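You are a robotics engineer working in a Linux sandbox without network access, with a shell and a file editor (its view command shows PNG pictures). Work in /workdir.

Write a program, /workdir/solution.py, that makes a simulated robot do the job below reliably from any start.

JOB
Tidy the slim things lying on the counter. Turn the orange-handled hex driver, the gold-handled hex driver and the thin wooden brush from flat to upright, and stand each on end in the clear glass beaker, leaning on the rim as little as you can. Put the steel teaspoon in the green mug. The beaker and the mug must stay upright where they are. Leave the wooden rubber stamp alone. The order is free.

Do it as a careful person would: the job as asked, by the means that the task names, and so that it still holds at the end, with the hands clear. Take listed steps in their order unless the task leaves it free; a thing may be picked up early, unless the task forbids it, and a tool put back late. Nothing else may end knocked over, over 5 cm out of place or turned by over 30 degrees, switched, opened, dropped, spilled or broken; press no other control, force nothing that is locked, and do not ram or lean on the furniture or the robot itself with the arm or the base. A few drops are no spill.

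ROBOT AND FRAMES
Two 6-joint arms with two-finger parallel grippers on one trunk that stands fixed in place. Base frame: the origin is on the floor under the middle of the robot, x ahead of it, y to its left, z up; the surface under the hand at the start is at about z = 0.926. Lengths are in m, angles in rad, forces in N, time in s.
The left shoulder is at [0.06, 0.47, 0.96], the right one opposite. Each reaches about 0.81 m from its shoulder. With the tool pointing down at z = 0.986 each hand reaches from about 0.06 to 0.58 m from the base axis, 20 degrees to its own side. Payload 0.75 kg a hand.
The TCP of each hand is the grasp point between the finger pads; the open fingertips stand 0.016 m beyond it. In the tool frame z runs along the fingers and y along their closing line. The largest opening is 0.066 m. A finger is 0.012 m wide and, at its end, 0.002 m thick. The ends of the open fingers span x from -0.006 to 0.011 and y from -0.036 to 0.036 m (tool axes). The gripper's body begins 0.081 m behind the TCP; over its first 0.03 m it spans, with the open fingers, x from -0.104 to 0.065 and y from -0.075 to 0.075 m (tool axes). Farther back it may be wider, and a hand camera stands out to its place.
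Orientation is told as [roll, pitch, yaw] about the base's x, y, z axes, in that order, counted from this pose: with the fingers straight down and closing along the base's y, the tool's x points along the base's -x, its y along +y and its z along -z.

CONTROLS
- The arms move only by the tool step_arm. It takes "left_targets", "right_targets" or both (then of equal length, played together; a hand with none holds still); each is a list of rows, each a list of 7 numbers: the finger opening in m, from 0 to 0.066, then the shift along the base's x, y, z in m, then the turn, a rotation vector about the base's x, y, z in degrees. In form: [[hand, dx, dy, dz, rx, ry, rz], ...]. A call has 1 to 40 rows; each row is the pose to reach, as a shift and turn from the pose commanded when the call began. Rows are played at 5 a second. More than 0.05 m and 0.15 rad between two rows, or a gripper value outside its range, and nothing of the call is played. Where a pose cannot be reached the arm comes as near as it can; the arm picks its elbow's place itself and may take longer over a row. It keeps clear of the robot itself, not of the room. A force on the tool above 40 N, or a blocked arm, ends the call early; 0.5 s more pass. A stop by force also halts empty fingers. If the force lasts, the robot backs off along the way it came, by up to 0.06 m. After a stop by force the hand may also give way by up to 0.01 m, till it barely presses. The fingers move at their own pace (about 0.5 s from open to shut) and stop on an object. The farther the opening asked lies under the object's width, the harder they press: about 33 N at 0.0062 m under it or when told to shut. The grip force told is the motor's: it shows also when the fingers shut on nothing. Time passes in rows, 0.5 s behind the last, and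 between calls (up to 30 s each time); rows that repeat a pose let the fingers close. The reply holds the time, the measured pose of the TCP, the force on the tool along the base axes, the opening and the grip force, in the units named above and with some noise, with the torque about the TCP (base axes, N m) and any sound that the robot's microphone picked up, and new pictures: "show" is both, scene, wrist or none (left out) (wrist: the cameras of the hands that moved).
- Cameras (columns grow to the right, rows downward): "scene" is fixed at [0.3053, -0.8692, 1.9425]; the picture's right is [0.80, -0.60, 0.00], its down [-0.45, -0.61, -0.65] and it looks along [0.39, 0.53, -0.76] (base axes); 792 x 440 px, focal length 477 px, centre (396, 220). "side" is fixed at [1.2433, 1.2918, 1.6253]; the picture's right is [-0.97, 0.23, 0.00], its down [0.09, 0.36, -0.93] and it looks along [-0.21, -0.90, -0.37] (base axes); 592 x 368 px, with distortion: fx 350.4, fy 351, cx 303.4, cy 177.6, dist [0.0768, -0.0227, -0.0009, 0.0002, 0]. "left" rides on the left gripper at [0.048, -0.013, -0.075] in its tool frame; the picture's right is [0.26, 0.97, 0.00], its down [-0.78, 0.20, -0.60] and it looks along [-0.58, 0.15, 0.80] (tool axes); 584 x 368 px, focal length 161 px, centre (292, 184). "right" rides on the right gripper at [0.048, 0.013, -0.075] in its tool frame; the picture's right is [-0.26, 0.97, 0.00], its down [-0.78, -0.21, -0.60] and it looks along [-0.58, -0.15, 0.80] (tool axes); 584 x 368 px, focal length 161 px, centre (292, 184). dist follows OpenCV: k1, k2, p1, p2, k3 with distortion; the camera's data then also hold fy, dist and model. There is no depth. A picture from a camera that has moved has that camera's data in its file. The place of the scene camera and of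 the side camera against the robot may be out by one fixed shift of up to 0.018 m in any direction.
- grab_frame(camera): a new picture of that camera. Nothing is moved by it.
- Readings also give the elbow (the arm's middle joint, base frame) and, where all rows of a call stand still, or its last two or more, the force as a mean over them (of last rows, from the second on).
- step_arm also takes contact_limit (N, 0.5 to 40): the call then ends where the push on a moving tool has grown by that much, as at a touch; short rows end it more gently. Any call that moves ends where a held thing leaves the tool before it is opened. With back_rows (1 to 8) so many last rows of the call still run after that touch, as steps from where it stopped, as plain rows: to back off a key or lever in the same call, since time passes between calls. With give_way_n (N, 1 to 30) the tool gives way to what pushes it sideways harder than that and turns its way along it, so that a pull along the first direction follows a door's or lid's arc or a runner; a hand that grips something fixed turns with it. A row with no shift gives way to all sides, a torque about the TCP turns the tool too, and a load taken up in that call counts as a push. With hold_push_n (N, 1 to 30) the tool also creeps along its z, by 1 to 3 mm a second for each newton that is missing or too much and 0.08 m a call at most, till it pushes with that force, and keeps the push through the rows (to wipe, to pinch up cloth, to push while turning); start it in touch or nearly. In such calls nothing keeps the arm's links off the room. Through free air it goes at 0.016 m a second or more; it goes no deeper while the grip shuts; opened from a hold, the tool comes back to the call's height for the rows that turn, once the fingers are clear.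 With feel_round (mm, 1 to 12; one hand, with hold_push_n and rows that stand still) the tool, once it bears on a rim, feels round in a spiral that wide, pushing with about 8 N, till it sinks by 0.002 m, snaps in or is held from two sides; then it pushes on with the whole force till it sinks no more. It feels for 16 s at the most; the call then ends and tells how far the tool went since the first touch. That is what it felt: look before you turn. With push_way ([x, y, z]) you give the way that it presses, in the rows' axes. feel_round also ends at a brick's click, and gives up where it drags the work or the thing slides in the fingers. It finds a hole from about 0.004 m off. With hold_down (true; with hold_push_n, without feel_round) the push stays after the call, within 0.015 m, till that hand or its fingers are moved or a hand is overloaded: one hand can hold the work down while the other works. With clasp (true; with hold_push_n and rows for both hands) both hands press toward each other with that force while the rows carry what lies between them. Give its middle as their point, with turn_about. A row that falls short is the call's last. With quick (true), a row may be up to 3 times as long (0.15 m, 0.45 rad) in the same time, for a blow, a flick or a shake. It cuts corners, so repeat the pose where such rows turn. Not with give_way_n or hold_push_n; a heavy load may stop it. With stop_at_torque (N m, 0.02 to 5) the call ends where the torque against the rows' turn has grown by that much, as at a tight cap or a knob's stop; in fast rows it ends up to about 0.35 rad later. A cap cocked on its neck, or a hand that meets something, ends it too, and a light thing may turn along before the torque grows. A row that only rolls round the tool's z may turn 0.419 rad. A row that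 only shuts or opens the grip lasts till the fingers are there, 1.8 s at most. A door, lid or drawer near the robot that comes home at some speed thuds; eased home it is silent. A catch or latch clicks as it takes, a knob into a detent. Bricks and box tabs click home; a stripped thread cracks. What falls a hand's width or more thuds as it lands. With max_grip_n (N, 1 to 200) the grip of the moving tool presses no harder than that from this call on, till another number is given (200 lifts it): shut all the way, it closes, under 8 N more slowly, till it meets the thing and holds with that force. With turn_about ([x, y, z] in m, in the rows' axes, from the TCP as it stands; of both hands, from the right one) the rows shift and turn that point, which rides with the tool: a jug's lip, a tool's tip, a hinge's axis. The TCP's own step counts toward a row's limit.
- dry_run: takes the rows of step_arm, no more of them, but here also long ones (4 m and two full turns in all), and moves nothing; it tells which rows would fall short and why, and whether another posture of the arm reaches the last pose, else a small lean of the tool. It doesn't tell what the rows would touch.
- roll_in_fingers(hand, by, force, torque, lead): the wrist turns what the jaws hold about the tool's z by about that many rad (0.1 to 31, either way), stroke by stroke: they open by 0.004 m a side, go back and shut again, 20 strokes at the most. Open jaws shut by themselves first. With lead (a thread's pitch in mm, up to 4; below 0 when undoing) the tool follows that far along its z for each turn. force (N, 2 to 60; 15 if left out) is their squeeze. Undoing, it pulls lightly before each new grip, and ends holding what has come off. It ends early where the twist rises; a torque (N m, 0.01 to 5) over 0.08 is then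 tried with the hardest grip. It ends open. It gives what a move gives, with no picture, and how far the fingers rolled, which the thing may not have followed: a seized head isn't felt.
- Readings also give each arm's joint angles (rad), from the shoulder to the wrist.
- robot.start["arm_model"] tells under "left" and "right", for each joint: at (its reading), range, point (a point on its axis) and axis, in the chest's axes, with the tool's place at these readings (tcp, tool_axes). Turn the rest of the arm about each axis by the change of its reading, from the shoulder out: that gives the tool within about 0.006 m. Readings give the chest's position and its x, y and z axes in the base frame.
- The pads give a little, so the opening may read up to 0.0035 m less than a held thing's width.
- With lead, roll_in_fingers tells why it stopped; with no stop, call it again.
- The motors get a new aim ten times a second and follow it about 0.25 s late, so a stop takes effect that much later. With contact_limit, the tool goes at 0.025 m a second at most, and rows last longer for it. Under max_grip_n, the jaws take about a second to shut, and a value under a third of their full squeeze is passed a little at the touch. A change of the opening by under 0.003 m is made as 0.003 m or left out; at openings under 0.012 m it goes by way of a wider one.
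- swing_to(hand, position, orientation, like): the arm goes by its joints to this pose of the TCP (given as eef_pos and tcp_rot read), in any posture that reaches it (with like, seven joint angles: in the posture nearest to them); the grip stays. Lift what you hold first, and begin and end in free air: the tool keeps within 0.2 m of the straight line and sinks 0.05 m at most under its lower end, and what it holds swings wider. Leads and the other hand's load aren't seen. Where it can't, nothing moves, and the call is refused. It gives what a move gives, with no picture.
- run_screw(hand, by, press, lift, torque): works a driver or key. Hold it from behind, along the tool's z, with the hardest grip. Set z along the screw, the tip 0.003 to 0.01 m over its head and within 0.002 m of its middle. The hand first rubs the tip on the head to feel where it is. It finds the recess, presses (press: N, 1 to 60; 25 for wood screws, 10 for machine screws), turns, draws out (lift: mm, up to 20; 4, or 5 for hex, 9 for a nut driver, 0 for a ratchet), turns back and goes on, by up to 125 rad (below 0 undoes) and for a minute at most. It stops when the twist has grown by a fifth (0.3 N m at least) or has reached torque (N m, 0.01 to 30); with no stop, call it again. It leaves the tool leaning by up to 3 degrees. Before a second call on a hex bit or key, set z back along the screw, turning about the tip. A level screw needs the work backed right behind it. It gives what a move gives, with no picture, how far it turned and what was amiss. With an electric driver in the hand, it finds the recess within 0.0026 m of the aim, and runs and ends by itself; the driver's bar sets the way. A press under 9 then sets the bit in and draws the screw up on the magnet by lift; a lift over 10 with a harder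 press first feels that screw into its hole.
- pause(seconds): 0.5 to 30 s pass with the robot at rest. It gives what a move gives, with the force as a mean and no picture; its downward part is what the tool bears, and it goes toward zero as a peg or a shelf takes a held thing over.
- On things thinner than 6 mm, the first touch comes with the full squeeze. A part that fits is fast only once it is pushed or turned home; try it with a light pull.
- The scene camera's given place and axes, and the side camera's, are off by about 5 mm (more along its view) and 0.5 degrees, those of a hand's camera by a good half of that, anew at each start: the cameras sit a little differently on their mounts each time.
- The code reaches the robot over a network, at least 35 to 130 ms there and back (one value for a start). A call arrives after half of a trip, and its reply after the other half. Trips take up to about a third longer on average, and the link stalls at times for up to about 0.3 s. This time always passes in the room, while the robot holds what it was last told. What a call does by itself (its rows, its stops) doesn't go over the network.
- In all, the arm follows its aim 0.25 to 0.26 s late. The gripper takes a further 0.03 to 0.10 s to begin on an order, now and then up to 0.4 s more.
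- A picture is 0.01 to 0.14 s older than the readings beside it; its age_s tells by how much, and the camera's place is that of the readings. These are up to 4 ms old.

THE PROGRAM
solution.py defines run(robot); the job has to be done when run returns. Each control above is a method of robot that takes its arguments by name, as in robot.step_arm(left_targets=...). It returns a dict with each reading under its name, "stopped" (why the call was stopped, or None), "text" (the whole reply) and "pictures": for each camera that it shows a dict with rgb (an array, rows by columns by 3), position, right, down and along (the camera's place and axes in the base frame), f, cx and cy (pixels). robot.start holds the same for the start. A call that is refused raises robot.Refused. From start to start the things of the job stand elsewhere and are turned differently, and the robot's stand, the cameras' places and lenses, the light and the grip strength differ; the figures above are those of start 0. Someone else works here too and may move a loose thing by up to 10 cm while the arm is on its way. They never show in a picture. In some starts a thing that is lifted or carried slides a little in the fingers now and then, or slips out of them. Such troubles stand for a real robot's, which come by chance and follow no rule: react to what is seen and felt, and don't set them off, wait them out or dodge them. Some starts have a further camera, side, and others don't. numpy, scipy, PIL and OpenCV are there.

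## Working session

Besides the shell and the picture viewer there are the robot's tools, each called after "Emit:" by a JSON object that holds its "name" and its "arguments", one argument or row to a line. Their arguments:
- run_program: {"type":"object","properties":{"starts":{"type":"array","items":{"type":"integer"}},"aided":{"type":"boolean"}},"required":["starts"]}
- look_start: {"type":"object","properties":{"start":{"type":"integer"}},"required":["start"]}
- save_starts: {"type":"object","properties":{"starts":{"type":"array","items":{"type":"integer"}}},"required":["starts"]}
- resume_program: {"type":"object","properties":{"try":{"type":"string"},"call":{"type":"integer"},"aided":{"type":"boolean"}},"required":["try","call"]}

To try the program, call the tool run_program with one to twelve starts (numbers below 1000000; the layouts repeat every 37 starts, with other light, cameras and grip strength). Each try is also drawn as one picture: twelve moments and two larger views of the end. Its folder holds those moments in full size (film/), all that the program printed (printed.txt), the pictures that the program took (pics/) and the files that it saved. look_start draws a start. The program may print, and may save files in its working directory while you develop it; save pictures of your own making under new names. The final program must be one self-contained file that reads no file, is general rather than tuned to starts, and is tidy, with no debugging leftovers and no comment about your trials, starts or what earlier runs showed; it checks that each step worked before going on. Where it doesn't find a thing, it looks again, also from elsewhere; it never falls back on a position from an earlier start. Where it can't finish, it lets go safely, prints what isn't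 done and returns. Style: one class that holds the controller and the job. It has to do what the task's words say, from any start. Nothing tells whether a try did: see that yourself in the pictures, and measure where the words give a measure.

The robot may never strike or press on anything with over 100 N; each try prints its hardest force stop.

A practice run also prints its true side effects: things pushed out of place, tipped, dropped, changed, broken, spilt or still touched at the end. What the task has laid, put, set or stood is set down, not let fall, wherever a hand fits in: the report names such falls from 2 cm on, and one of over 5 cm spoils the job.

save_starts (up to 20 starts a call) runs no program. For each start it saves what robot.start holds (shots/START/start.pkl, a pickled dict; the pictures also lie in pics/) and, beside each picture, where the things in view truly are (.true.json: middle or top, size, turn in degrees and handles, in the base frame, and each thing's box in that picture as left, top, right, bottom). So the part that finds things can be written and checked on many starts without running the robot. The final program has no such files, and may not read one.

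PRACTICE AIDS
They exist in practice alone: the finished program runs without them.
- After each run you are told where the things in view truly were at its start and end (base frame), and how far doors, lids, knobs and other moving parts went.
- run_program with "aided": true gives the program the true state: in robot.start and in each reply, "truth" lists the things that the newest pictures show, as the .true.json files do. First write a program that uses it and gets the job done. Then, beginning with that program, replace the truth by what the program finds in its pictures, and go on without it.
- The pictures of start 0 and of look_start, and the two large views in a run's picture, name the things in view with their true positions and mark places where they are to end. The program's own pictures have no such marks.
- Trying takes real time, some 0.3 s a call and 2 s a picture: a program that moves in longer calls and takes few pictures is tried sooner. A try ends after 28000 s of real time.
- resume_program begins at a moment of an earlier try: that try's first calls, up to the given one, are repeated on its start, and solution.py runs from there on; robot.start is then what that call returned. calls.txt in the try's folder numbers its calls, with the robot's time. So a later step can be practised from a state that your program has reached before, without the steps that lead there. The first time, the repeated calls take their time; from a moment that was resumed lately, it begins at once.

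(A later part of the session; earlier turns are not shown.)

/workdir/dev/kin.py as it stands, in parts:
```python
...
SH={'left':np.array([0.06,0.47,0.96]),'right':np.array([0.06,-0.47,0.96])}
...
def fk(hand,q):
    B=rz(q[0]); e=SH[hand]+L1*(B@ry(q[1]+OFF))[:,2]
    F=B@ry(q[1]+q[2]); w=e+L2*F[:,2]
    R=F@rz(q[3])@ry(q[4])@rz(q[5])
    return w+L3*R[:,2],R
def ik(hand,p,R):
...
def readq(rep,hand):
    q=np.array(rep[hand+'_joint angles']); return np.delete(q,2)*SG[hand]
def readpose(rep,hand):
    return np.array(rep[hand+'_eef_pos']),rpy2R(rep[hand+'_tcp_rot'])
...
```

```bash
cd /workdir; cat dev/vis0.py dev/probe.py dev/errfit.py dev/mont.py; cat solution.py
```

```text
import sys; sys.path.insert(0,'/workdir/dev')
from kin import *
import pickle,cv2
from scipy.optimize import least_squares
from scipy.ndimage import map_coordinates, uniform_filter1d
TABLE=0.926
class Cam:
    def __init__(s,c):
        s.c=c; s.p=np.array(c['position']); A=np.array([c['right'],c['down'],c['along']]).T; s.A=Rot.from_matrix(A).as_matrix()
    def moved(s,dp,rv,about=None):
        o=Cam.__new__(Cam); o.c=s.c; M=Rot.from_rotvec(rv).as_matrix(); about=s.p if about is None else about
        o.p=about+M@(s.p-about)+dp; o.A=M@s.A; return o
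    def proj(s,P):
        d=(np.asarray(P)-s.p)@s.A; z=np.maximum(d[...,2],1e-3); x=d[...,0]/z; y=d[...,1]/z; c=s.c
        if 'dist' in c:
            k1,k2,p1,p2,k3=c['dist']; r2=x*x+y*y; g=1+k1*r2+k2*r2**2+k3*r2**3
            x,y=x*g+2*p1*x*y+p2*(r2+2*x*x),y*g+p1*(r2+2*y*y)+2*p2*x*y
        return np.stack([c['cx']-.5+c['f']*x,c['cy']-.5+c.get('fy',c['f'])*y],-1)
FING=np.array([[7,0,22],[7,3,22],[-4,0,22],[-4,3,22],[21,0,-36],[20,23,-32],[-16,0,-34],[-16,23,-34],[26,3,-50],[26,27,-50],[-21,5,-56],[-21,27,-56],[20,8,-70],[20,29,-70],[-21,8,-70],[-21,29,-70]])/1000
def fingermask(cam,p,R,w,grow=6):
    m=np.zeros((368,584),np.uint8)
    for sg in (1,-1):
        P=(FING+[0,w/2,0])*[1,sg,1]; u=cam.proj(P@R.T+p)
        for k in (0,4,8): cv2.fillConvexPoly(m,cv2.convexHull(np.int32(u[k:k+8])),1)
    m[345:]=1
    return cv2.dilate(m,np.ones((2*grow+1,2*grow+1),np.uint8))>0
def feats(rgb):
    L=np.log(rgb.astype(np.float32)+12)
    return dict(dark=-L[...,2],warm=L[...,0]-L[...,2],green=L[...,1]-(L[...,0]+L[...,2])/2,lum=-L.mean(2))
def unit(v): return v/np.linalg.norm(v,axis=-1,keepdims=True)
DIM=dict(hl=0.082,rim=0.0345,rimz=0.094,mugr=0.039,bh=0.11)
def probes(name,x,eye):
    """list of (P,D,halfwidth(0=edge),feature)"""
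    out=[]
    if name in('driver','brush','spoon'):
        B,a=x[:3],x[3:]
        def bar(ss,r,f):
            for s in ss:
                P=B+s*a; out.append((P,unit(np.cross(a,P-eye)),r,f))
        def end(s,r,sg,f):
            P=B+s*a; v=unit(P-eye); n=unit(v-(v@a)*a)
            if np.cross(v,n)@np.cross(v,sg*a)<0: n=-n
            out.append((P+r*n,unit(sg*a-(sg*a@v)*v),0,f))
        if name=='driver':
            bar(np.linspace(0.012,0.07,5),0.0088,'warm'); bar(np.linspace(0.097,0.158,5),0.0017,'dark')
            end(0,0.008,-1,'warm'); end(0.165,0.0015,1,'dark')
        if name=='brush':
            bar(np.linspace(0.01,0.1,7),0.0055,'warm'); end(0,0.004,-1,'warm'); end(0.159,0.002,1,'warm')
        if name=='spoon':
            bar(np.linspace(0.01,0.08,6),0.0035,'dark'); end(0,0.0,-1,'dark')
    if name=='beaker':
        for t in np.linspace(0,2*np.pi,20,endpoint=False):
            e=np.array([np.cos(t),np.sin(t),0]); P=np.array([x[0],x[1],TABLE+DIM['rimz']])+DIM['rim']*e
            D=unit(np.cross(np.cross([0,0,1],e),P-eye)); out.append((P,D*np.sign(D@e),0.001,'lum'))
    return out
def measure(F,mask,cam,pr,rng,shift=np.zeros(2)):
    res=[]
    for P,D,r,f in pr:
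        u=cam.proj(P); d=(cam.proj(P+1e-3*D)-u)/1e-3
        n=unit(d); h=max(r*np.linalg.norm(d),0.6); u=u+shift
        if (P-cam.p)@cam.A[:,2]<0.03: res.append(None); continue
        ext=rng+h+3; t=np.arange(-np.ceil(ext),np.ceil(ext)+.01,0.25); q=u+t[:,None]*n
        if q.min()<0 or q[:,0].max()>mask.shape[1]-1 or q[:,1].max()>mask.shape[0]-1 or mask[np.int32(q[:,1]),np.int32(q[:,0])].any(): res.append(None); continue
        tg=np.array([-n[1],n[0]])
        v=np.mean([map_coordinates(F[f],(q+k*tg).T[::-1],order=1,mode='nearest') for k in ((-1,0,1) if r else (-.4,0,.4))],0)
        cs=np.concatenate([[0],np.cumsum(v)])*.25; tt=np.concatenate([t-.125,[t[-1]+.125]])
        o=np.arange(-rng,rng+.01,0.1); I=lambda a,b:(np.interp(o+b,tt,cs)-np.interp(o+a,tt,cs))/(b-a)
        if r: 
            c=I(-h,h); l=I(-h-2,-h); rr=I(h,h+2); sc=c-(l+rr)/2; good=np.minimum(c-l,c-rr)
        else: sc=good=I(-2,0)-I(0,2)
        k=np.argmax(sc); res.append((u+o[k]*n,n,good[k],0<k<len(o)-1))
    return res
def things(truth):
    out=[]
    for t in truth:
        C=np.array(t['centre']); yaw=np.radians(t['yaw']); n=t['name']
        if n=='hex driver': a=rz(yaw)[:,1]; out.append(('driver',np.r_[C-a*0.0825,a]))
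        if n=='lacquer brush': a=rz(yaw)[:,0]; out.append(('brush',np.r_[C-a*0.0795,a]))
        if n=='teaspoon': a=rz(yaw)[:,0]; out.append(('spoon',np.r_[C-a*0.07,a]))
        if n=='lab beaker': out.append(('beaker',C-rz(yaw)@[0.002,0,0]))
    return out
def fitview(l,objs,init=None):
    c=l['pic']; cam0=Cam(c); h=l['cam']; p,R=readpose(l['rep'],h); F=feats(c['rgb'])
    mask=fingermask(cam0,p,R,l['rep'][h+'_grip_width'])
    # coarse: rotation search on blurred darkness
    pts=np.array([q[0] for n,x in objs for q in probes(n,x,cam0.p) if q[2]])
    dk=F['dark']-cv2.medianBlur(np.uint8(np.clip(F['dark']*60+340,0,255)),21)/60+340/60
    dk=np.clip(dk,0,0.6); dk[mask]=0.05
    x=np.zeros(6) if init is None else init.copy()
    for sig,span,n in ((3,0.1,11),(1.5,0.025,7)):
        S=cv2.GaussianBlur(dk.astype(np.float32),(0,0),sig); best=None
        for rv in np.stack(np.meshgrid(*[np.linspace(-span,span,n)]*3),-1).reshape(-1,3):
            u=cam0.moved(x[:3],x[3:]+rv,p).proj(pts); v=map_coordinates(S,u.T[::-1],order=1,cval=0.05).sum()
            if best is None or v>best[0]: best=(v,rv)
        x[3:]+=best[1]
    for rng in (6,4,2,1.5):
        cam=cam0.moved(x[:3],x[3:],p); M=[]
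        for oi,(n,o) in enumerate(objs):
            pr=probes(n,o,cam.p)
            for q,m in zip(pr,measure(F,mask,cam,pr,rng)):
                if m and m[3] and m[2]>0.12: M.append((q[0],m[0],m[1],oi,q[2]))
        if len(M)<15: return None
        P=np.array([m[0] for m in M]); U=np.array([m[1] for m in M]); N=np.array([m[2] for m in M])
        f=lambda x:np.r_[((cam0.moved(x[:3],x[3:],p).proj(P)-U)*N).sum(1)/0.5,x[:3]/0.02,x[3:]/0.1]
        o=least_squares(f,x,loss='cauchy',x_scale=0.01); x=o.x
    cov=np.linalg.inv(o.jac.T@o.jac)
    return dict(x=x,M=M,rms=np.median(np.abs(o.fun[:-6]))*0.5,sd=np.sqrt(np.diag(cov)),cam=cam0.moved(x[:3],x[3:],p),mask=mask,p=p,R=R,q=readq(l['rep'],h),hand=h,cam0=cam0)
if __name__=='__main__':
    for run in sys.argv[1:]:
        log=pickle.load(open(f'runs/{run}/log.pkl','rb')); objs=things([t for t in {(t['name'],tuple(t['centre'])):t for l in log for t in l['truth']}.values()])
        ims=[]; out=[]
        for i,l in enumerate(log):
            if l['tag']!='cal': continue
            r=fitview(l,objs)
            if r is None: print(i,'fail'); continue
            out.append(r); r['i']=i
            print(i,l['cam'][0],len(r['M']),'%.2f'%r['rms'],'dp',np.round(r['x'][:3]*1e3,1),'rv',np.round(np.degrees(r['x'][3:]),1),'tool',np.round(np.degrees(r['R'].T@r['x'][3:]),1),'sd',np.round(r['sd'][:3].max()*1e3,1),np.round(np.degrees(r['sd'][3:].max()),1),'q',np.round(r['q'],1))
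        pickle.dump((out,objs),open(f'dev/fit_{run}.pkl','wb'))
import sys; sys.path.insert(0,'/workdir/dev')
from kin import *
import pickle
class P:
    def __init__(s,robot):
        s.r=robot; s.rep=robot.start; s.open={h:robot.start.get(h+'_grip_width',0.066) for h in SH}; s.open={h:0.066 for h in SH}; s.log=[]
    def call(s,**k):
        s.rep=s.r.step_arm(**k)
        if s.rep['stopped']: print('STOP',s.rep['stopped'])
        return s.rep
    def rows(s,h,poses):
        p0,R_=readpose(s.rep,h)
        return [[s.open[h],*(p-p0),*np.degrees(Rot.from_matrix(R@R_.T).as_rotvec())] for p,R in poses]
    def play(s,h,poses,**k):
        for i in range(0,len(poses),38):
            ch=poses[i:i+38]
            if i==0: base=readpose(s.rep,h)
            rows=[[s.open[h],*map(float,p-base[0]),*map(float,np.degrees(Rot.from_matrix(R@base[1].T).as_rotvec()))] for p,R in ch]
            base=ch[-1]
            s.call(**{h+'_targets':rows},**k)
    def line(s,h,p,R,step=0.02,**k):
        p0,R_=readpose(s.rep,h); rv=Rot.from_matrix(R@R_.T).as_rotvec()
        n=int(max(np.linalg.norm(p-p0)/step,np.linalg.norm(rv)/0.1))+1
        s.play(h,[(p0+(p-p0)*t,Rot.from_rotvec(rv*t).as_matrix()@R_) for t in np.arange(1,n+1)/n],**k)
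    def goto(s,h,p,R,fix=True):
        q0=readq(s.rep,h); sols=ik(h,np.array(p),R)
        if not sols: print('no ik',h,p); return False
        q=min(sols,key=lambda q:np.abs(q-q0).sum()+2*abs(q[3]))
        n=1
        while True:
            ps=[fk(h,q0+(q-q0)*t) for t in np.arange(0,n+1)/n]
            if all(np.linalg.norm(a[0]-b[0])<0.035 and Rot.from_matrix(a[1]@b[1].T).magnitude()<0.12 for a,b in zip(ps,ps[1:])): break
            n+=1
        s.play(h,ps[1:])
        e=s.err(h,p,R)
        if fix: s.line(h,np.array(p),R)
        print(h,'goto',np.round(p,3),'err',e,'->',s.err(h,p,R),'q',readq(s.rep,h),'want',np.round(q,2),'F',s.rep[h+'_wrist_force'])
        return True
    def err(s,h,p,R):
        a,b=readpose(s.rep,h)
        return np.round((a-p)*1000,1).tolist(),np.round(np.degrees(Rot.from_matrix(b@R.T).as_rotvec()),1).tolist()
    def grip(s,h,w,**k):
        s.open[h]=w; s.call(**{h+'_targets':[[w,0,0,0,0,0,0]]*2},**k)
        print(h,'grip',w,s.rep[h+'_grip_width'],s.rep[h+'_grip_force'])
    def snap(s,cam,tag=''):
        r=s.r.grab_frame(camera=cam)
        s.log.append(dict(tag=tag,cam=cam,pic=r['pictures'][cam],rep={k:v for k,v in s.rep.items() if k not in('pictures',)},truth=r.get('truth')))
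        pickle.dump(s.log,open('log.pkl','wb'))
        return r
def tool(heading,tilt,roll=0):
    "heading of lean, tilt from straight down, roll about tool z"
    return rz(heading)@ry(-tilt)@R0@rz(roll)
def head(h,p): return np.arctan2(p[1]-SH[h][1],p[0]-SH[h][0])
def look(h,cam_pos,target,roll=0):
    "tool pose that puts the hand camera near cam_pos aimed at target"
    d=np.array(target)-cam_pos; d/=np.linalg.norm(d)
    hd=np.arctan2(d[1],d[0]); tilt=np.arccos(-d[2])
    R=tool(hd,tilt-np.radians(15),roll)
    return cam_pos-R@np.array([0.048,0.013 if h=='right' else -0.013,-0.075]),R
import sys; sys.path.insert(0,'/workdir/dev')
from vis0 import *
import vis0
sys.modules['__main__'].Cam=Cam
def chain(h,q):
    B=rz(q[0]); e=SH[h]+L1*(B@ry(q[1]+OFF))[:,2]; F=B@ry(q[1]+q[2]); w=e+L2*F[:,2]
    G=F@rz(q[3]); R=G@ry(q[4])@rz(q[5]); p=w+L3*R[:,2]
    ax=np.array([[0,0,1],B[:,1],B[:,1],F[:,2],G[:,1],R[:,2]]); pt=np.array([SH[h],SH[h],e,w,w,w])
    masses=[(0.8,(SH[h]+e)/2,1),(0.8,(e+w)/2,2),(0.7,w+0.09*R[:,2]-0.015*R[:,0],5)]
    tau=np.array([sum(ax[j]@np.cross(c-pt[j],[0,0,-9.8*m]) for m,c,k in masses if j<=k) for j in range(6)])
    return ax,pt,p,R,tau
blocks=dict(off=(6,0.06),grav=(6,0.02),mountp=(3,0.003),mountr=(3,0.01),tcprot=(6,0.06),worldp=(3,0.01),toolr=(3,0.05),worldr=(3,0.05),gravrot=(6,0.03))
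def model(r,P):
    ax,pt,p,R,tau=r['ch']; dq=P.get('off',0)+P.get('grav',np.zeros(6))*tau
    p1,R1=fk(r['hand'],r['q']+dq); 
    M=R1@R.T; dp=p1-p+P.get('worldp',0)
    rv=(P.get('tcprot',np.zeros(6))+P.get('gravrot',np.zeros(6))*tau)@ax+R@P.get('toolr',np.zeros(3))+P.get('worldr',0)
    M=Rot.from_rotvec(rv).as_matrix()@M
    cam=r['cam0'].moved(dp,Rot.from_matrix(M).as_rotvec(),r['p'])
    return cam.moved(M@R@P.get('mountp',np.zeros(3)),M@R@P.get('mountr',np.zeros(3)))
def unpack(x,names):
    P={};k=0
    for n in names: P[n]=x[k:k+blocks[n][0]]*blocks[n][1]; k+=blocks[n][0]
    return P
if __name__=='__main__':
  for run in sys.argv[1:]:
    out,objs=pickle.load(open(f'dev/fit_{run}.pkl','rb'))
    for h in SH:
        V=[r for r in out if r['hand']==h and r['rms']<0.4]
        for r in V: r['ch']=chain(h,r['q']); r['P']=np.array([m[0] for m in r['M']]); r['U']=np.array([m[1] for m in r['M']]); r['N']=np.array([m[2] for m in r['M']])
        for names in (['off'],['off','mountp','mountr'],['off','grav','mountp','mountr'],['off','worldp','mountp','mountr'],['tcprot','worldp','mountp','mountr'],['off','tcprot','mountp','mountr'],['off','grav','tcprot','gravrot','worldp','mountp','mountr']):
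            def f(x):
                P=unpack(x,names); return np.concatenate([((model(r,P).proj(r['P'])-r['U'])*r['N']).sum(1) for r in V]+[x])
            o=least_squares(f,np.zeros(sum(blocks[n][0] for n in names)),loss='soft_l1'); n=len(o.x)
            print(run,h,'med %.2f'%np.median(np.abs(o.fun[:-n])),'rms %.2f'%np.sqrt(np.mean(o.fun[:-n]**2)),' '.join(f"{k}{np.round(v*(1000 if k in('mountp','worldp') else 57.3),1).tolist()}" for k,v in unpack(o.x,names).items()))
import sys,cv2,glob,numpy as np,os
def mont(files,out,cols=3,scale=1.0,gamma=0.75):
    ims=[]
    for f in files:
        im=cv2.imread(f); im=(255*(im/255.)**gamma).astype(np.uint8)
        im=cv2.resize(im,(int(584*scale),int(368*scale)),interpolation=cv2.INTER_CUBIC)
        cv2.putText(im,os.path.basename(f)[:-4],(4,14),0,0.5,(0,255,255),1); ims.append(im)
    while len(ims)%cols: ims.append(np.zeros_like(ims[0]))
    cv2.imwrite(out,np.vstack([np.hstack(ims[i:i+cols]) for i in range(0,len(ims),cols)]))
if __name__=='__main__':
    mont(sys.argv[3:],sys.argv[1],int(sys.argv[2]))
import sys; sys.path.insert(0,'/workdir/dev')
from mot import *
def run(robot):
    s=M(robot); h='right'; Z=np.array([0,0,1.])
    s.jmove('left',np.array([0.47,0.17,1.15]),tool(-0.85,D(40),D(-80)))
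    bk=np.array([0.5316,0.063,0.930])
    # spoon side view
    s.jmove(h,np.array([0.40,-0.39,1.05]),tool(0.5,D(40)),fix=0); s.lin(h,np.array([0.42,-0.375,0.962]),tool(0.75,D(42),D(0)),step=0.02); s.see(h,'teaspoon','side')
    s.lin(h,np.array([0.40,-0.39,1.1]),tool(0.5,D(40)),step=0.03,fix=0)
    a=rz(D(-165))[:,0]; B=np.array([0.488,-0.171,0.931])-0.0795*a; S=0.123
    R=graspR(-a,D(62),1); G=B+S*a; tcp=G-0.013*R[:,2]+0.002*Z
    s.open[h]=0.03
    s.jmove(h,tcp+0.13*Z-0.03*R[:,2],R,near=np.array([0,0,0,0,1,0])); s.lin(h,tcp+0.03*Z,R,step=0.02); s.see(h,'lacquer brush','pre')
    s.lin(h,tcp+0.006*Z,R); s.grip(h,0.02)
    s.lin(h,tcp-0.004*Z,R,fix=0,tag='touch',step=0.003); p,R1=s.true(h); s.lin(h,p+0.001*Z,R1,fix=0,tag='ease')
    s.grip(h,0.0); T=s.see(h,'lacquer brush','shut')[0]
    p,R1=s.true(h); a=rz(D(T['yaw']))[:,0]; B=np.array(T['centre'])-0.0795*a; inB=R1.T@(B-p); ina=R1.T@a
    s.lin(h,p+0.16*Z-0.04*R[:,2],R); print(s.rep[h+'_grip_width']); s.see(h,'lacquer brush','lifted'); p,R1=s.true(h); print('expect',p+R1@(inB+0.0795*ina),R1@ina)
    out=np.array([-0.66,-0.75,0]); foot=bk+0.018*out
    Rp=tool(head(h,foot),D(62),0); Rp=Rot.align_vectors([Z+0.0*out],[Rp@ina])[0].as_matrix()@Rp
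    s.jmove(h,foot+0.105*Z-Rp@inB-0.05*Rp[:,2],Rp,near=np.array([0,0,0,0,1,0])); 
    T=s.see(h,'lacquer brush','above')[0]; s.see('left','lacquer brush','above'); p,R1=s.true(h); e=np.array(T['centre'])-(p+R1@(inB+0.0795*ina)); print('err',e); foot=foot-e
    s.lin(h,foot+0.102*Z-Rp@inB,Rp)
    s.lin(h,foot+0.015*Z-Rp@inB,Rp); s.see('left','lacquer brush','in'); s.see(h,'lacquer brush','in')
    s.lin(h,foot+0.001*Z-Rp@inB,Rp,fix=1,step=0.004); s.see('left','lacquer brush','down')
    s.grip(h,0.026); s.see('left','lacquer brush','released')
    p,R1=s.true(h); s.lin(h,p-0.06*R1[:,2]+0.03*Z,R1); s.see('left','lacquer brush','away')
    s.rep=robot.pause(seconds=20); s.see('left','lacquer brush','later'); s.see(h,'lacquer brush','later')
    # spoon
    a=rz(D(-44))[:,0]; B=np.array([0.476,-0.318,0.931])-0.07*a; S=0.025
    R=graspR(a,D(70),-1); G=B+S*a; tcp=G-0.015*R[:,2]+0.002*Z
    s.jmove(h,tcp+0.15*Z,R,near=np.array([0,0,0,0,1,0])); s.lin(h,tcp+0.03*Z,R,step=0.02); s.see(h,'teaspoon','pre')
    s.lin(h,tcp+0.006*Z,R); s.grip(h,0.018)
    s.lin(h,tcp-0.005*Z,R,fix=0,tag='touch',step=0.003); p,R1=s.true(h); s.lin(h,p+0.0005*Z,R1,fix=0,tag='ease')
    s.grip(h,0.0); s.see(h,'teaspoon','shut'); p,R1=s.true(h)
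    s.lin(h,p+0.12*Z,R); print(s.rep[h+'_grip_width']); s.see(h,'teaspoon','lifted'); s.rep=robot.pause(seconds=10); s.see(h,'teaspoon','lifted'); s.see('scene','teaspoon','lifted')
```

View /workdir/start0/pics/000_scene.png

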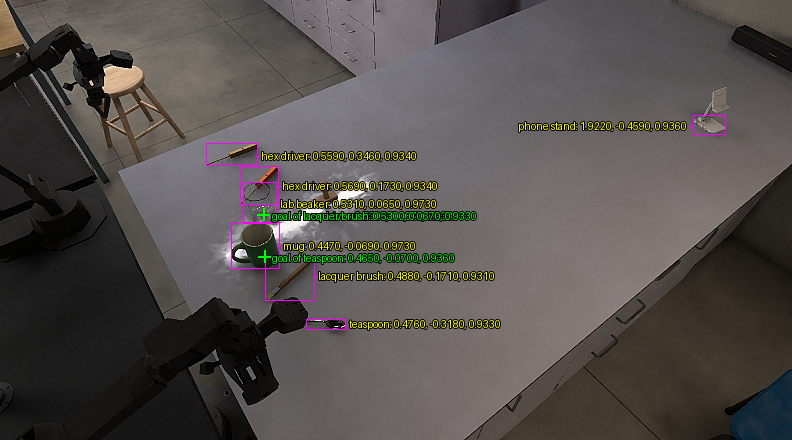

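```bash
cd /workdir; ls runs/009_start0/pics | head -40; cat runs/009_start0/printed.txt | cut -c1-260; cat shots/0/pics/*scene*.true.json | head -60; ls shots/0 shots/0/pics
```

```text
000_left.json
000_left.png
000_right.json
000_right.png
000_scene.json
000_scene.png
000_side.json
000_side.png
010_right.json
010_right.png
017_right.json
017_right.png
026_right.json
026_right.png
030_right.json
030_right.png
034_right.json
034_right.png
035_left.json
035_left.png
041_left.json
041_left.png
042_right.json
042_right.png
045_left.json
045_left.png
048_left.json
048_left.png
051_left.json
051_left.png
054_left.json
054_left.png
055_right.json
055_right.png
061_right.json
061_right.png
069_right.json
069_right.png
073_right.json
073_right.png
jmove ([-0.6, -0.9, -1.5], [-0.2, 0.3, -0.0]) ([-0.9, -0.7, 0.3], [0.0, 0.0, -0.1]) [-0.57  0.05  1.38 -0.22  0.97 -1.12]
jmove ([-0.4, -0.6, -0.9], [-0.2, 0.2, 0.0]) [ 0.07 -0.4   2.15  0.39  0.81 -0.62]
lin  ([-0.7, -1.2, 0.1], [-0.1, -0.1, -0.0]) ([-0.4, -0.2, -0.9], [-0.1, 0.0, -0.1]) F [-11.1, -1.6, -0.5]
side [([0.398, -0.282, 0.933], [0.14, 0.029, 0.014], -43.0, 0, [0.926, 0.94])]
lin  ([-0.5, 0.7, 0.2], [-0.1, 0.1, 0.1]) F [4.3, 0.6, -8.3]
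jmove ([-0.4, 1.1, -0.3], [-0.0, -0.0, -0.1]) ([0.1, 0.9, -1.4], [0.0, -0.1, 0.4]) [ 0.74  0.08  1.41 -0.22  1.24 -2.65]
lin  ([-0.4, -0.3, 0.5], [0.1, 0.1, 0.3]) ([1.3, -0.8, -1.4], [-0.2, 0.0, -0.2]) F [-8.8, -10.0, -2.8]
pre [([0.488, -0.171, 0.931], [0.159, 0.014, 0.011], -165.0, 0, [0.926, 0.937])]
lin  ([-0.9, 1.4, -0.0], [0.2, -0.1, 0.1]) ([0.2, 0.4, 0.4], [0.0, -0.3, 0.1]) F [-10.1, -10.2, -2.1]
right grip 0.02 0.0202 0.2
lin touch ([0.4, -0.5, 0.3], [-0.0, -0.3, -0.2]) F [0.6, 0.9, 5.8]
lin ease ([0.4, -0.2, 1.3], [0.4, -0.1, -0.1]) F [3.1, 4.3, -8.4]
right grip 0.0 0.013 32.7
shut [([0.489, -0.172, 0.932], [0.159, 0.014, 0.011], -165.0, 0, [0.926, 0.938])]
lin  ([-0.0, -0.2, -0.5], [0.1, 0.1, -0.1]) ([0.7, 0.4, 0.1], [-0.1, 0.1, 0.1]) F [-11.1, -10.0, -10.5]
0.0126
lifted [([0.472, -0.176, 1.124], [0.159, 0.014, 0.011], -165.0, 5, [1.112, 1.137])]
expect [ 0.47129706 -0.17617703  1.12672063] [-0.96418369 -0.26491134  0.0131067 ]
jmove ([0.7, 0.7, -1.2], [0.1, 0.3, -0.0]) ([0.1, 1.4, -1.1], [-0.3, -0.4, -0.0]) [ 0.84  0.42  0.9   0.02  0.78 -0.02]
above [([0.493, 0.024, 1.137], [0.159, 0.014, 0.011], -137.0, 93, [1.057, 1.217])]
above [([0.493, 0.024, 1.137], [0.159, 0.014, 0.011], -137.0, 93, [1.057, 1.217])]
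err [ 0.00181775  0.0062549  -0.00040279]
lin  ([-0.7, 0.5, -0.8], [-0.1, 0.3, 0.1]) ([1.4, -1.1, -1.3], [-0.3, 0.1, 0.0]) F [-1.4, -0.2, -7.3]
lin  ([-0.2, -1.3, -9.3], [-0.8, 0.6, 0.1]) ([-0.5, -0.3, -1.2], [-0.2, 0.0, 0.0]) F [1.8, 1.1, -8.3]
in [([0.519, 0.048, 1.024], [0.159, 0.014, 0.011], -130.0, 93, [0.944, 1.104])]
in [([0.519, 0.048, 1.024], [0.159, 0.014, 0.011], -130.0, 93, [0.944, 1.104])]
lin  ([-1.5, 0.6, -1.7], [-0.3, 0.2, -0.1]) ([-0.6, 1.0, 0.6], [0.1, -0.2, 0.3]) F [-7.0, -8.3, 0.7]
down [([0.518, 0.05, 1.011], [0.159, 0.014, 0.011], -129.0, 94, [0.932, 1.091])]
right grip 0.026 0.0256 0.1
released [([0.519, 0.049, 1.01], [0.159, 0.014, 0.011], -124.0, 93, [0.93, 1.089])]
lin  ([-0.3, 0.1, -2.4], [-0.3, 0.2, 0.1]) ([-0.4, -0.2, -1.1], [0.2, 0.5, 0.0]) F [3.5, 3.6, -4.3]
away [([0.52, 0.051, 1.01], [0.159, 0.014, 0.011], -124.0, 92, [0.93, 1.089])]
later [([0.522, 0.053, 1.01], [0.159, 0.014, 0.011], 49.0, 90, [0.93, 1.089])]
later [([0.522, 0.053, 1.01], [0.159, 0.014, 0.011], 49.0, 90, [0.93, 1.089])]
jmove ([-0.5, 0.8, 1.8], [0.4, -0.2, 0.1]) ([-1.4, -1.4, -0.3], [-0.3, 0.1, -0.1]) [ 0.61  0.18  1.25 -0.33  1.67  1.33]
lin  ([0.0, 0.5, -0.7], [0.1, 0.2, -0.1]) ([-0.5, -0.5, -1.2], [0.0, -0.3, 0.3]) F [14.9, 11.7, 1.3]
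pre [([0.398, -0.282, 0.933], [0.14, 0.029, 0.014], -43.0, 0, [0.926, 0.94])]
lin  ([-0.2, 1.6, -0.6], [0.5, -0.1, 0.5]) ([0.4, 0.9, -1.6], [0.0, 0.1, -0.0]) F [-13.5, -8.6, -2.8]
right grip 0.018 0.0176 0.0
lin touch ([0.0, 0.9, -0.3], [0.1, 0.1, -0.0]) F [0.5, 1.4, 7.0]
lin ease ([0.2, 0.1, 1.3], [-0.1, -0.0, 0.6]) F [0.6, 0.6, -9.7]
right grip 0.0 0.0 26.4
shut [([0.398, -0.282, 0.933], [0.14, 0.029, 0.014], -43.0, 0, [0.926, 0.94])]
lin  ([-0.1, 1.5, -0.1], [0.4, -0.1, 0.2]) ([-0.2, -0.3, -0.3], [0.0, 0.2, -0.1]) F [-12.0, -8.8, -6.9]
0.0
lifted [([0.398, -0.282, 0.933], [0.14, 0.029, 0.014], -43.0, 0, [0.926, 0.94])]
lifted [([0.398, -0.282, 0.933], [0.14, 0.029, 0.014], -43.0, 0, [0.926, 0.94])]
lifted [([0.398, -0.282, 0.933], [0.14, 0.029, 0.014], -43.0, 0, [0.926, 0.94])]
{"time_s": 0.0, "things": [{"name": "hex driver", "centre": [0.569, 0.173, 0.934], "size": [0.019, 0.165, 0.016], "yaw": 116.0, "tilt": 0, "foot_top_z": [0.926, 0.942], "box": [240, 166, 278, 204]}, {"name": "lab beaker", "centre": [0.531, 0.065, 0.973], "size": [0.075, 0.071, 0.095], "yaw": 107.0, "tilt": 0, "foot_top_z": [0.926, 1.021], "box": [243, 182, 276, 223]}, {"name": "phone stand", "centre": [1.922, -0.459, 0.936], "size": [0.066, 0.085, 0.021], "yaw": 171.0, "tilt": 0, "foot_top_z": [0.926, 0.947], "box": [693, 115, 725, 134]}, {"name": "hex driver", "centre": [0.559, 0.346, 0.934], "size": [0.019, 0.165, 0.016], "yaw": 87.0, "tilt": 0, "foot_top_z": [0.926, 0.942], "box": [206, 143, 257, 165]}, {"name": "lacquer brush", "centre": [0.488, -0.171, 0.931], "size": [0.159, 0.014, 0.011], "yaw": -165.0, "tilt": 0, "foot_top_z": [0.926, 0.937], "handles": [[0.512, -0.165, 0.931]], "box": [265, 256, 314, 300]}, {"name": "teaspoon", "centre": [0.476, -0.318, 0.933], "size": [0.14, 0.029, 0.014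], "yaw": -44.0, "tilt": 0, "foot_top_z": [0.926, 0.94], "handles": [[0.462, -0.304, 0.933]], "box": [306, 319, 345, 329]}, {"name": "mug", "centre": [0.447, -0.069, 0.973], "size": [0.116, 0.078, 0.095], "yaw": 177.0, "tilt": 0, "foot_top_z": [0.926, 1.021], "handles": [[0.394, -0.067, 0.981]], "box": [231, 222, 279, 268]}]}shots/0:
pics
start.pkl

shots/0/pics:
000_left.json
000_left.png
000_left.true.json
000_right.json
000_right.png
000_right.true.json
000_scene.json
000_scene.png
000_scene.true.json
000_side.json
000_side.png
000_side.true.json
```

```bash
cd /workdir; python3 dev/mont.py dev/a.png 3 runs/009_start0/pics/{010_right,017_right,026_right,030_right,034_right,035_left,041_left,042_right,054_left}.png
```

```text
(no output)
```

View /workdir/dev/a.png

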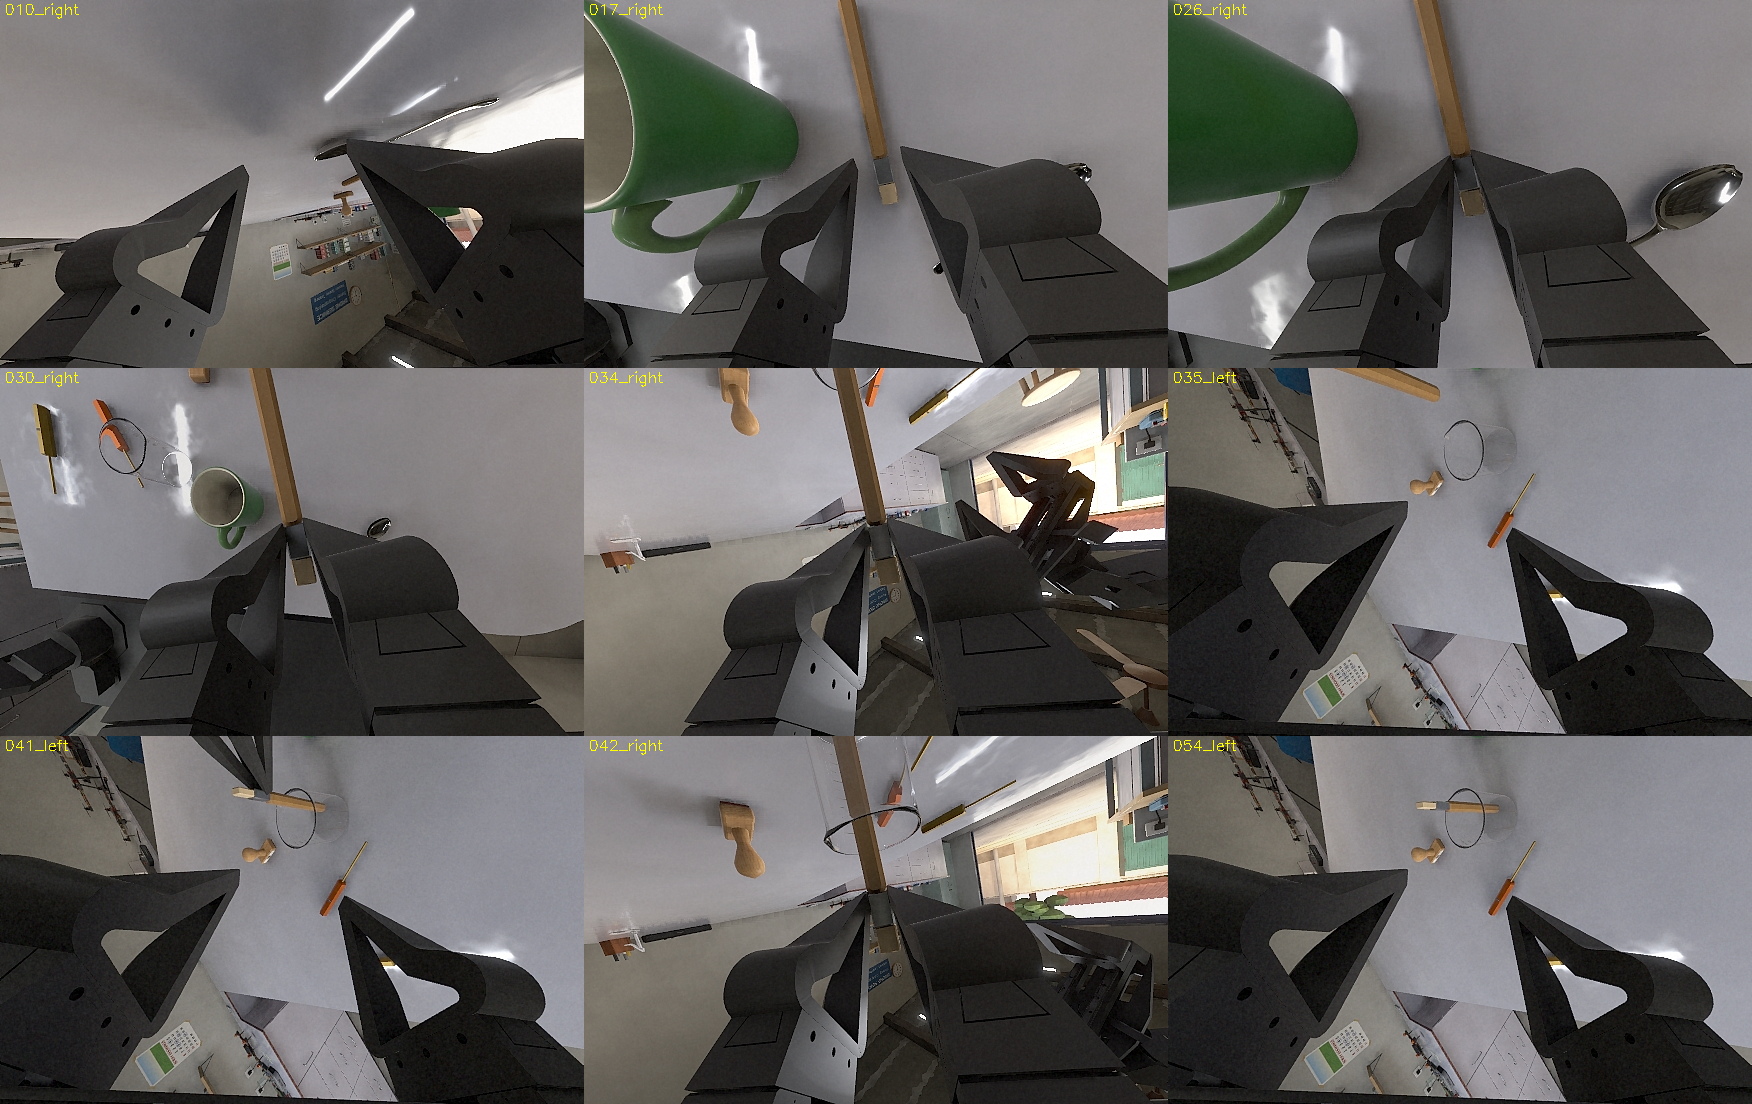

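```bash
cd /workdir; df -h . | tail -1; du -sh runs shots; python3 - <<'E'
import pickle,sys,numpy as np
sys.path.insert(0,'dev')
from kin import *
for s in (0,3,7,12,20,31):
    st=pickle.load(open(f'shots/{s}/start.pkl','rb'))
    if s==0: print(list(st.keys())); print({k:v for k,v in st['pictures']['left'].items() if k!='rgb'})
    for h in SH:
        c=st['pictures'][h]; p,R=fk(h,readq(st,h)); A=np.array([c['right'],c['down'],c['along']]).T
        print(s,h,np.round(R.T@(np.array(c['position'])-p),4),np.round((R.T@A)[:,2],3),c['f'],c['cx'],c['cy'],c['rgb'].shape,'dist' in c,np.round(readq(st,h),2),st['chest position'])
E
cat runs/009_start0/calls.txt | head -12 | cut -c1-200
```

```text
/dev/vda        252G  1.9G   80G   3% /
223M	runs
168M	shots
['stopped', 'text', 'time', 'left_eef_pos', 'left_tcp_rot', 'left_wrist_force', 'left_ft_torque', 'left_grip_width', 'left_grip_force', 'left_joint angles', 'left_elbow', 'right_eef_pos', 'right_tcp_rot', 'right_wrist_force', 'right_ft_torque', 'right_grip_width', 'right_grip_force', 'right_joint angles', 'right_elbow', 'chest position', 'chest axes', 'pictures', 'arm_model']
{'position': array([0.2533, 0.4564, 1.2333]), 'right': array([-0.2564,  0.9665,  0.0037]), 'down': array([0.7794, 0.2044, 0.5923]), 'along': array([ 0.5717,  0.1547, -0.8058]), 'f': 161.4, 'cx': 292.0, 'cy': 184.0, 'age_s': 0.015}
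0 left [ 0.0473 -0.0131 -0.0747] [-0.578  0.153  0.802] 161.4 292.0 184.0 (368, 584, 3) False [-0.   -0.34  1.58  0.    1.9  -0.  ] [0.0001, -0.0, 0.96]
0 right [ 0.0481  0.0129 -0.0747] [-0.577 -0.154  0.802] 161.4 292.0 184.0 (368, 584, 3) False [ 0.   -0.34  1.58  0.    1.9  -0.  ] [0.0001, -0.0, 0.96]
3 left [ 0.0471 -0.0125 -0.0746] [-0.577  0.153  0.802] 161.4 292.0 184.0 (368, 584, 3) False [ 0.   -0.34  1.58 -0.    1.9   0.  ] [-0.0002, -0.0001, 0.9602]
3 right [ 0.0483  0.013  -0.0747] [-0.577 -0.153  0.802] 161.4 292.0 184.0 (368, 584, 3) False [-0.   -0.34  1.58  0.    1.9   0.  ] [-0.0002, -0.0001, 0.9602]
7 left [ 0.0484 -0.0116 -0.0747] [-0.577  0.154  0.802] 161.4 292.0 184.0 (368, 584, 3) False [ 0.   -0.34  1.58 -0.    1.9   0.  ] [-0.0001, 0.0001, 0.9601]
7 right [ 0.0487  0.0128 -0.0747] [-0.578 -0.153  0.802] 161.4 292.0 184.0 (368, 584, 3) False [ 0.   -0.34  1.58 -0.    1.9   0.  ] [-0.0001, 0.0001, 0.9601]
12 left [ 0.0478 -0.0124 -0.0749] [-0.575  0.152  0.804] 161.4 292.0 184.0 (368, 584, 3) False [ 0.   -0.34  1.58 -0.    1.9   0.  ] [-0.0, 0.0001, 0.9602]
12 right [ 0.048   0.013  -0.0748] [-0.576 -0.152  0.803] 161.4 292.0 184.0 (368, 584, 3) False [0.87 0.25 0.71 0.   2.19 0.87] [-0.0, 0.0001, 0.9602]
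20 left [ 0.0493 -0.0124 -0.0747] [-0.577  0.153  0.802] 161.4 292.0 184.0 (368, 584, 3) False [ 0.   -0.34  1.58 -0.    1.9   0.  ] [-0.0, 0.0002, 0.9602]
20 right [ 0.0476  0.0128 -0.0739] [-0.575 -0.152  0.804] 161.4 292.0 184.0 (368, 584, 3) False [ 0.   -0.34  1.58 -0.    1.9   0.  ] [-0.0, 0.0002, 0.9602]
31 left [ 0.0471 -0.013  -0.0751] [-0.579  0.154  0.801] 161.4 292.0 184.0 (368, 584, 3) False [-0.   -0.34  1.58  0.    1.9  -0.  ] [0.0, -0.0002, 0.9601]
31 right [ 0.0482  0.0129 -0.0746] [-0.577 -0.153  0.802] 161.4 292.0 184.0 (368, 584, 3) False [ 0.62 -0.18  1.25  0.    2.08  0.62] [0.0, -0.0002, 0.9601]
1 1.4 s swing_to
2 2.8 s swing_to
3 6.6 s step_arm
4 7.5 s step_arm
5 10.1 s step_arm
6 11.9 s step_arm
7 12.9 s step_arm
8 12.9 s grab_frame
9 14.7 s step_arm
10 21.1 s step_arm
11 22.1 s step_arm
12 24.3 s step_arm
```

```bash
cd /workdir; python3 - <<'E'
import pickle,sys,numpy as np
sys.path.insert(0,'dev')
from kin import *
log=pickle.load(open('runs/005_start0/log.pkl','rb'))
for h in SH:
    M=[];Q=[]
    for l in log:
        if l['cam']!=h: continue
        c=l['pic']; p,R=readpose(l['rep'],h); A=Rot.from_matrix(np.array([c['right'],c['down'],c['along']]).T).as_matrix()
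        M.append(np.r_[R.T@(c['position']-p)*1000,np.degrees(Rot.from_matrix(R.T@A).as_rotvec())])
        q=readq(l['rep'],h); so=ik(h,p,R)
        if so: Q.append(min(so,key=lambda x:np.abs(x-q).sum())-q)
    M=np.array(M); print(h,len(M),M.mean(0).round(2),M.std(0).round(3)); print(np.round(np.mean(Q,0)*1e3,1),np.round(np.std(Q,0)*1e3,1))
    print(Rot.from_rotvec(np.radians(M.mean(0)[3:])).as_matrix().round(4))
E
```

```text
left 33 [ 47.86 -12.28 -74.27 -31.2  -23.96  72.42] [0.687 0.451 0.412 0.099 0.076 0.083]
[ 0.1 -0.4  0.5 -0.5 -0.9 -0.2] [0.9 0.7 0.8 2.5 1.1 2.7]
[[ 2.565e-01 -7.755e-01 -5.769e-01]
 [ 9.666e-01  2.054e-01  1.535e-01]
 [-6.000e-04 -5.970e-01  8.023e-01]]
right 41 [ 48.13  12.73 -74.57 -25.75 -33.35 100.73] [0.286 0.22  0.23  0.066 0.07  0.082]
[-0.1 -0.3  0.4  0.1 -0.3  0.7] [0.7 0.8 0.9 1.4 1.1 1.4]
[[-2.548e-01 -7.756e-01 -5.775e-01]
 [ 9.670e-01 -2.047e-01 -1.517e-01]
 [-6.000e-04 -5.971e-01  8.022e-01]]
```

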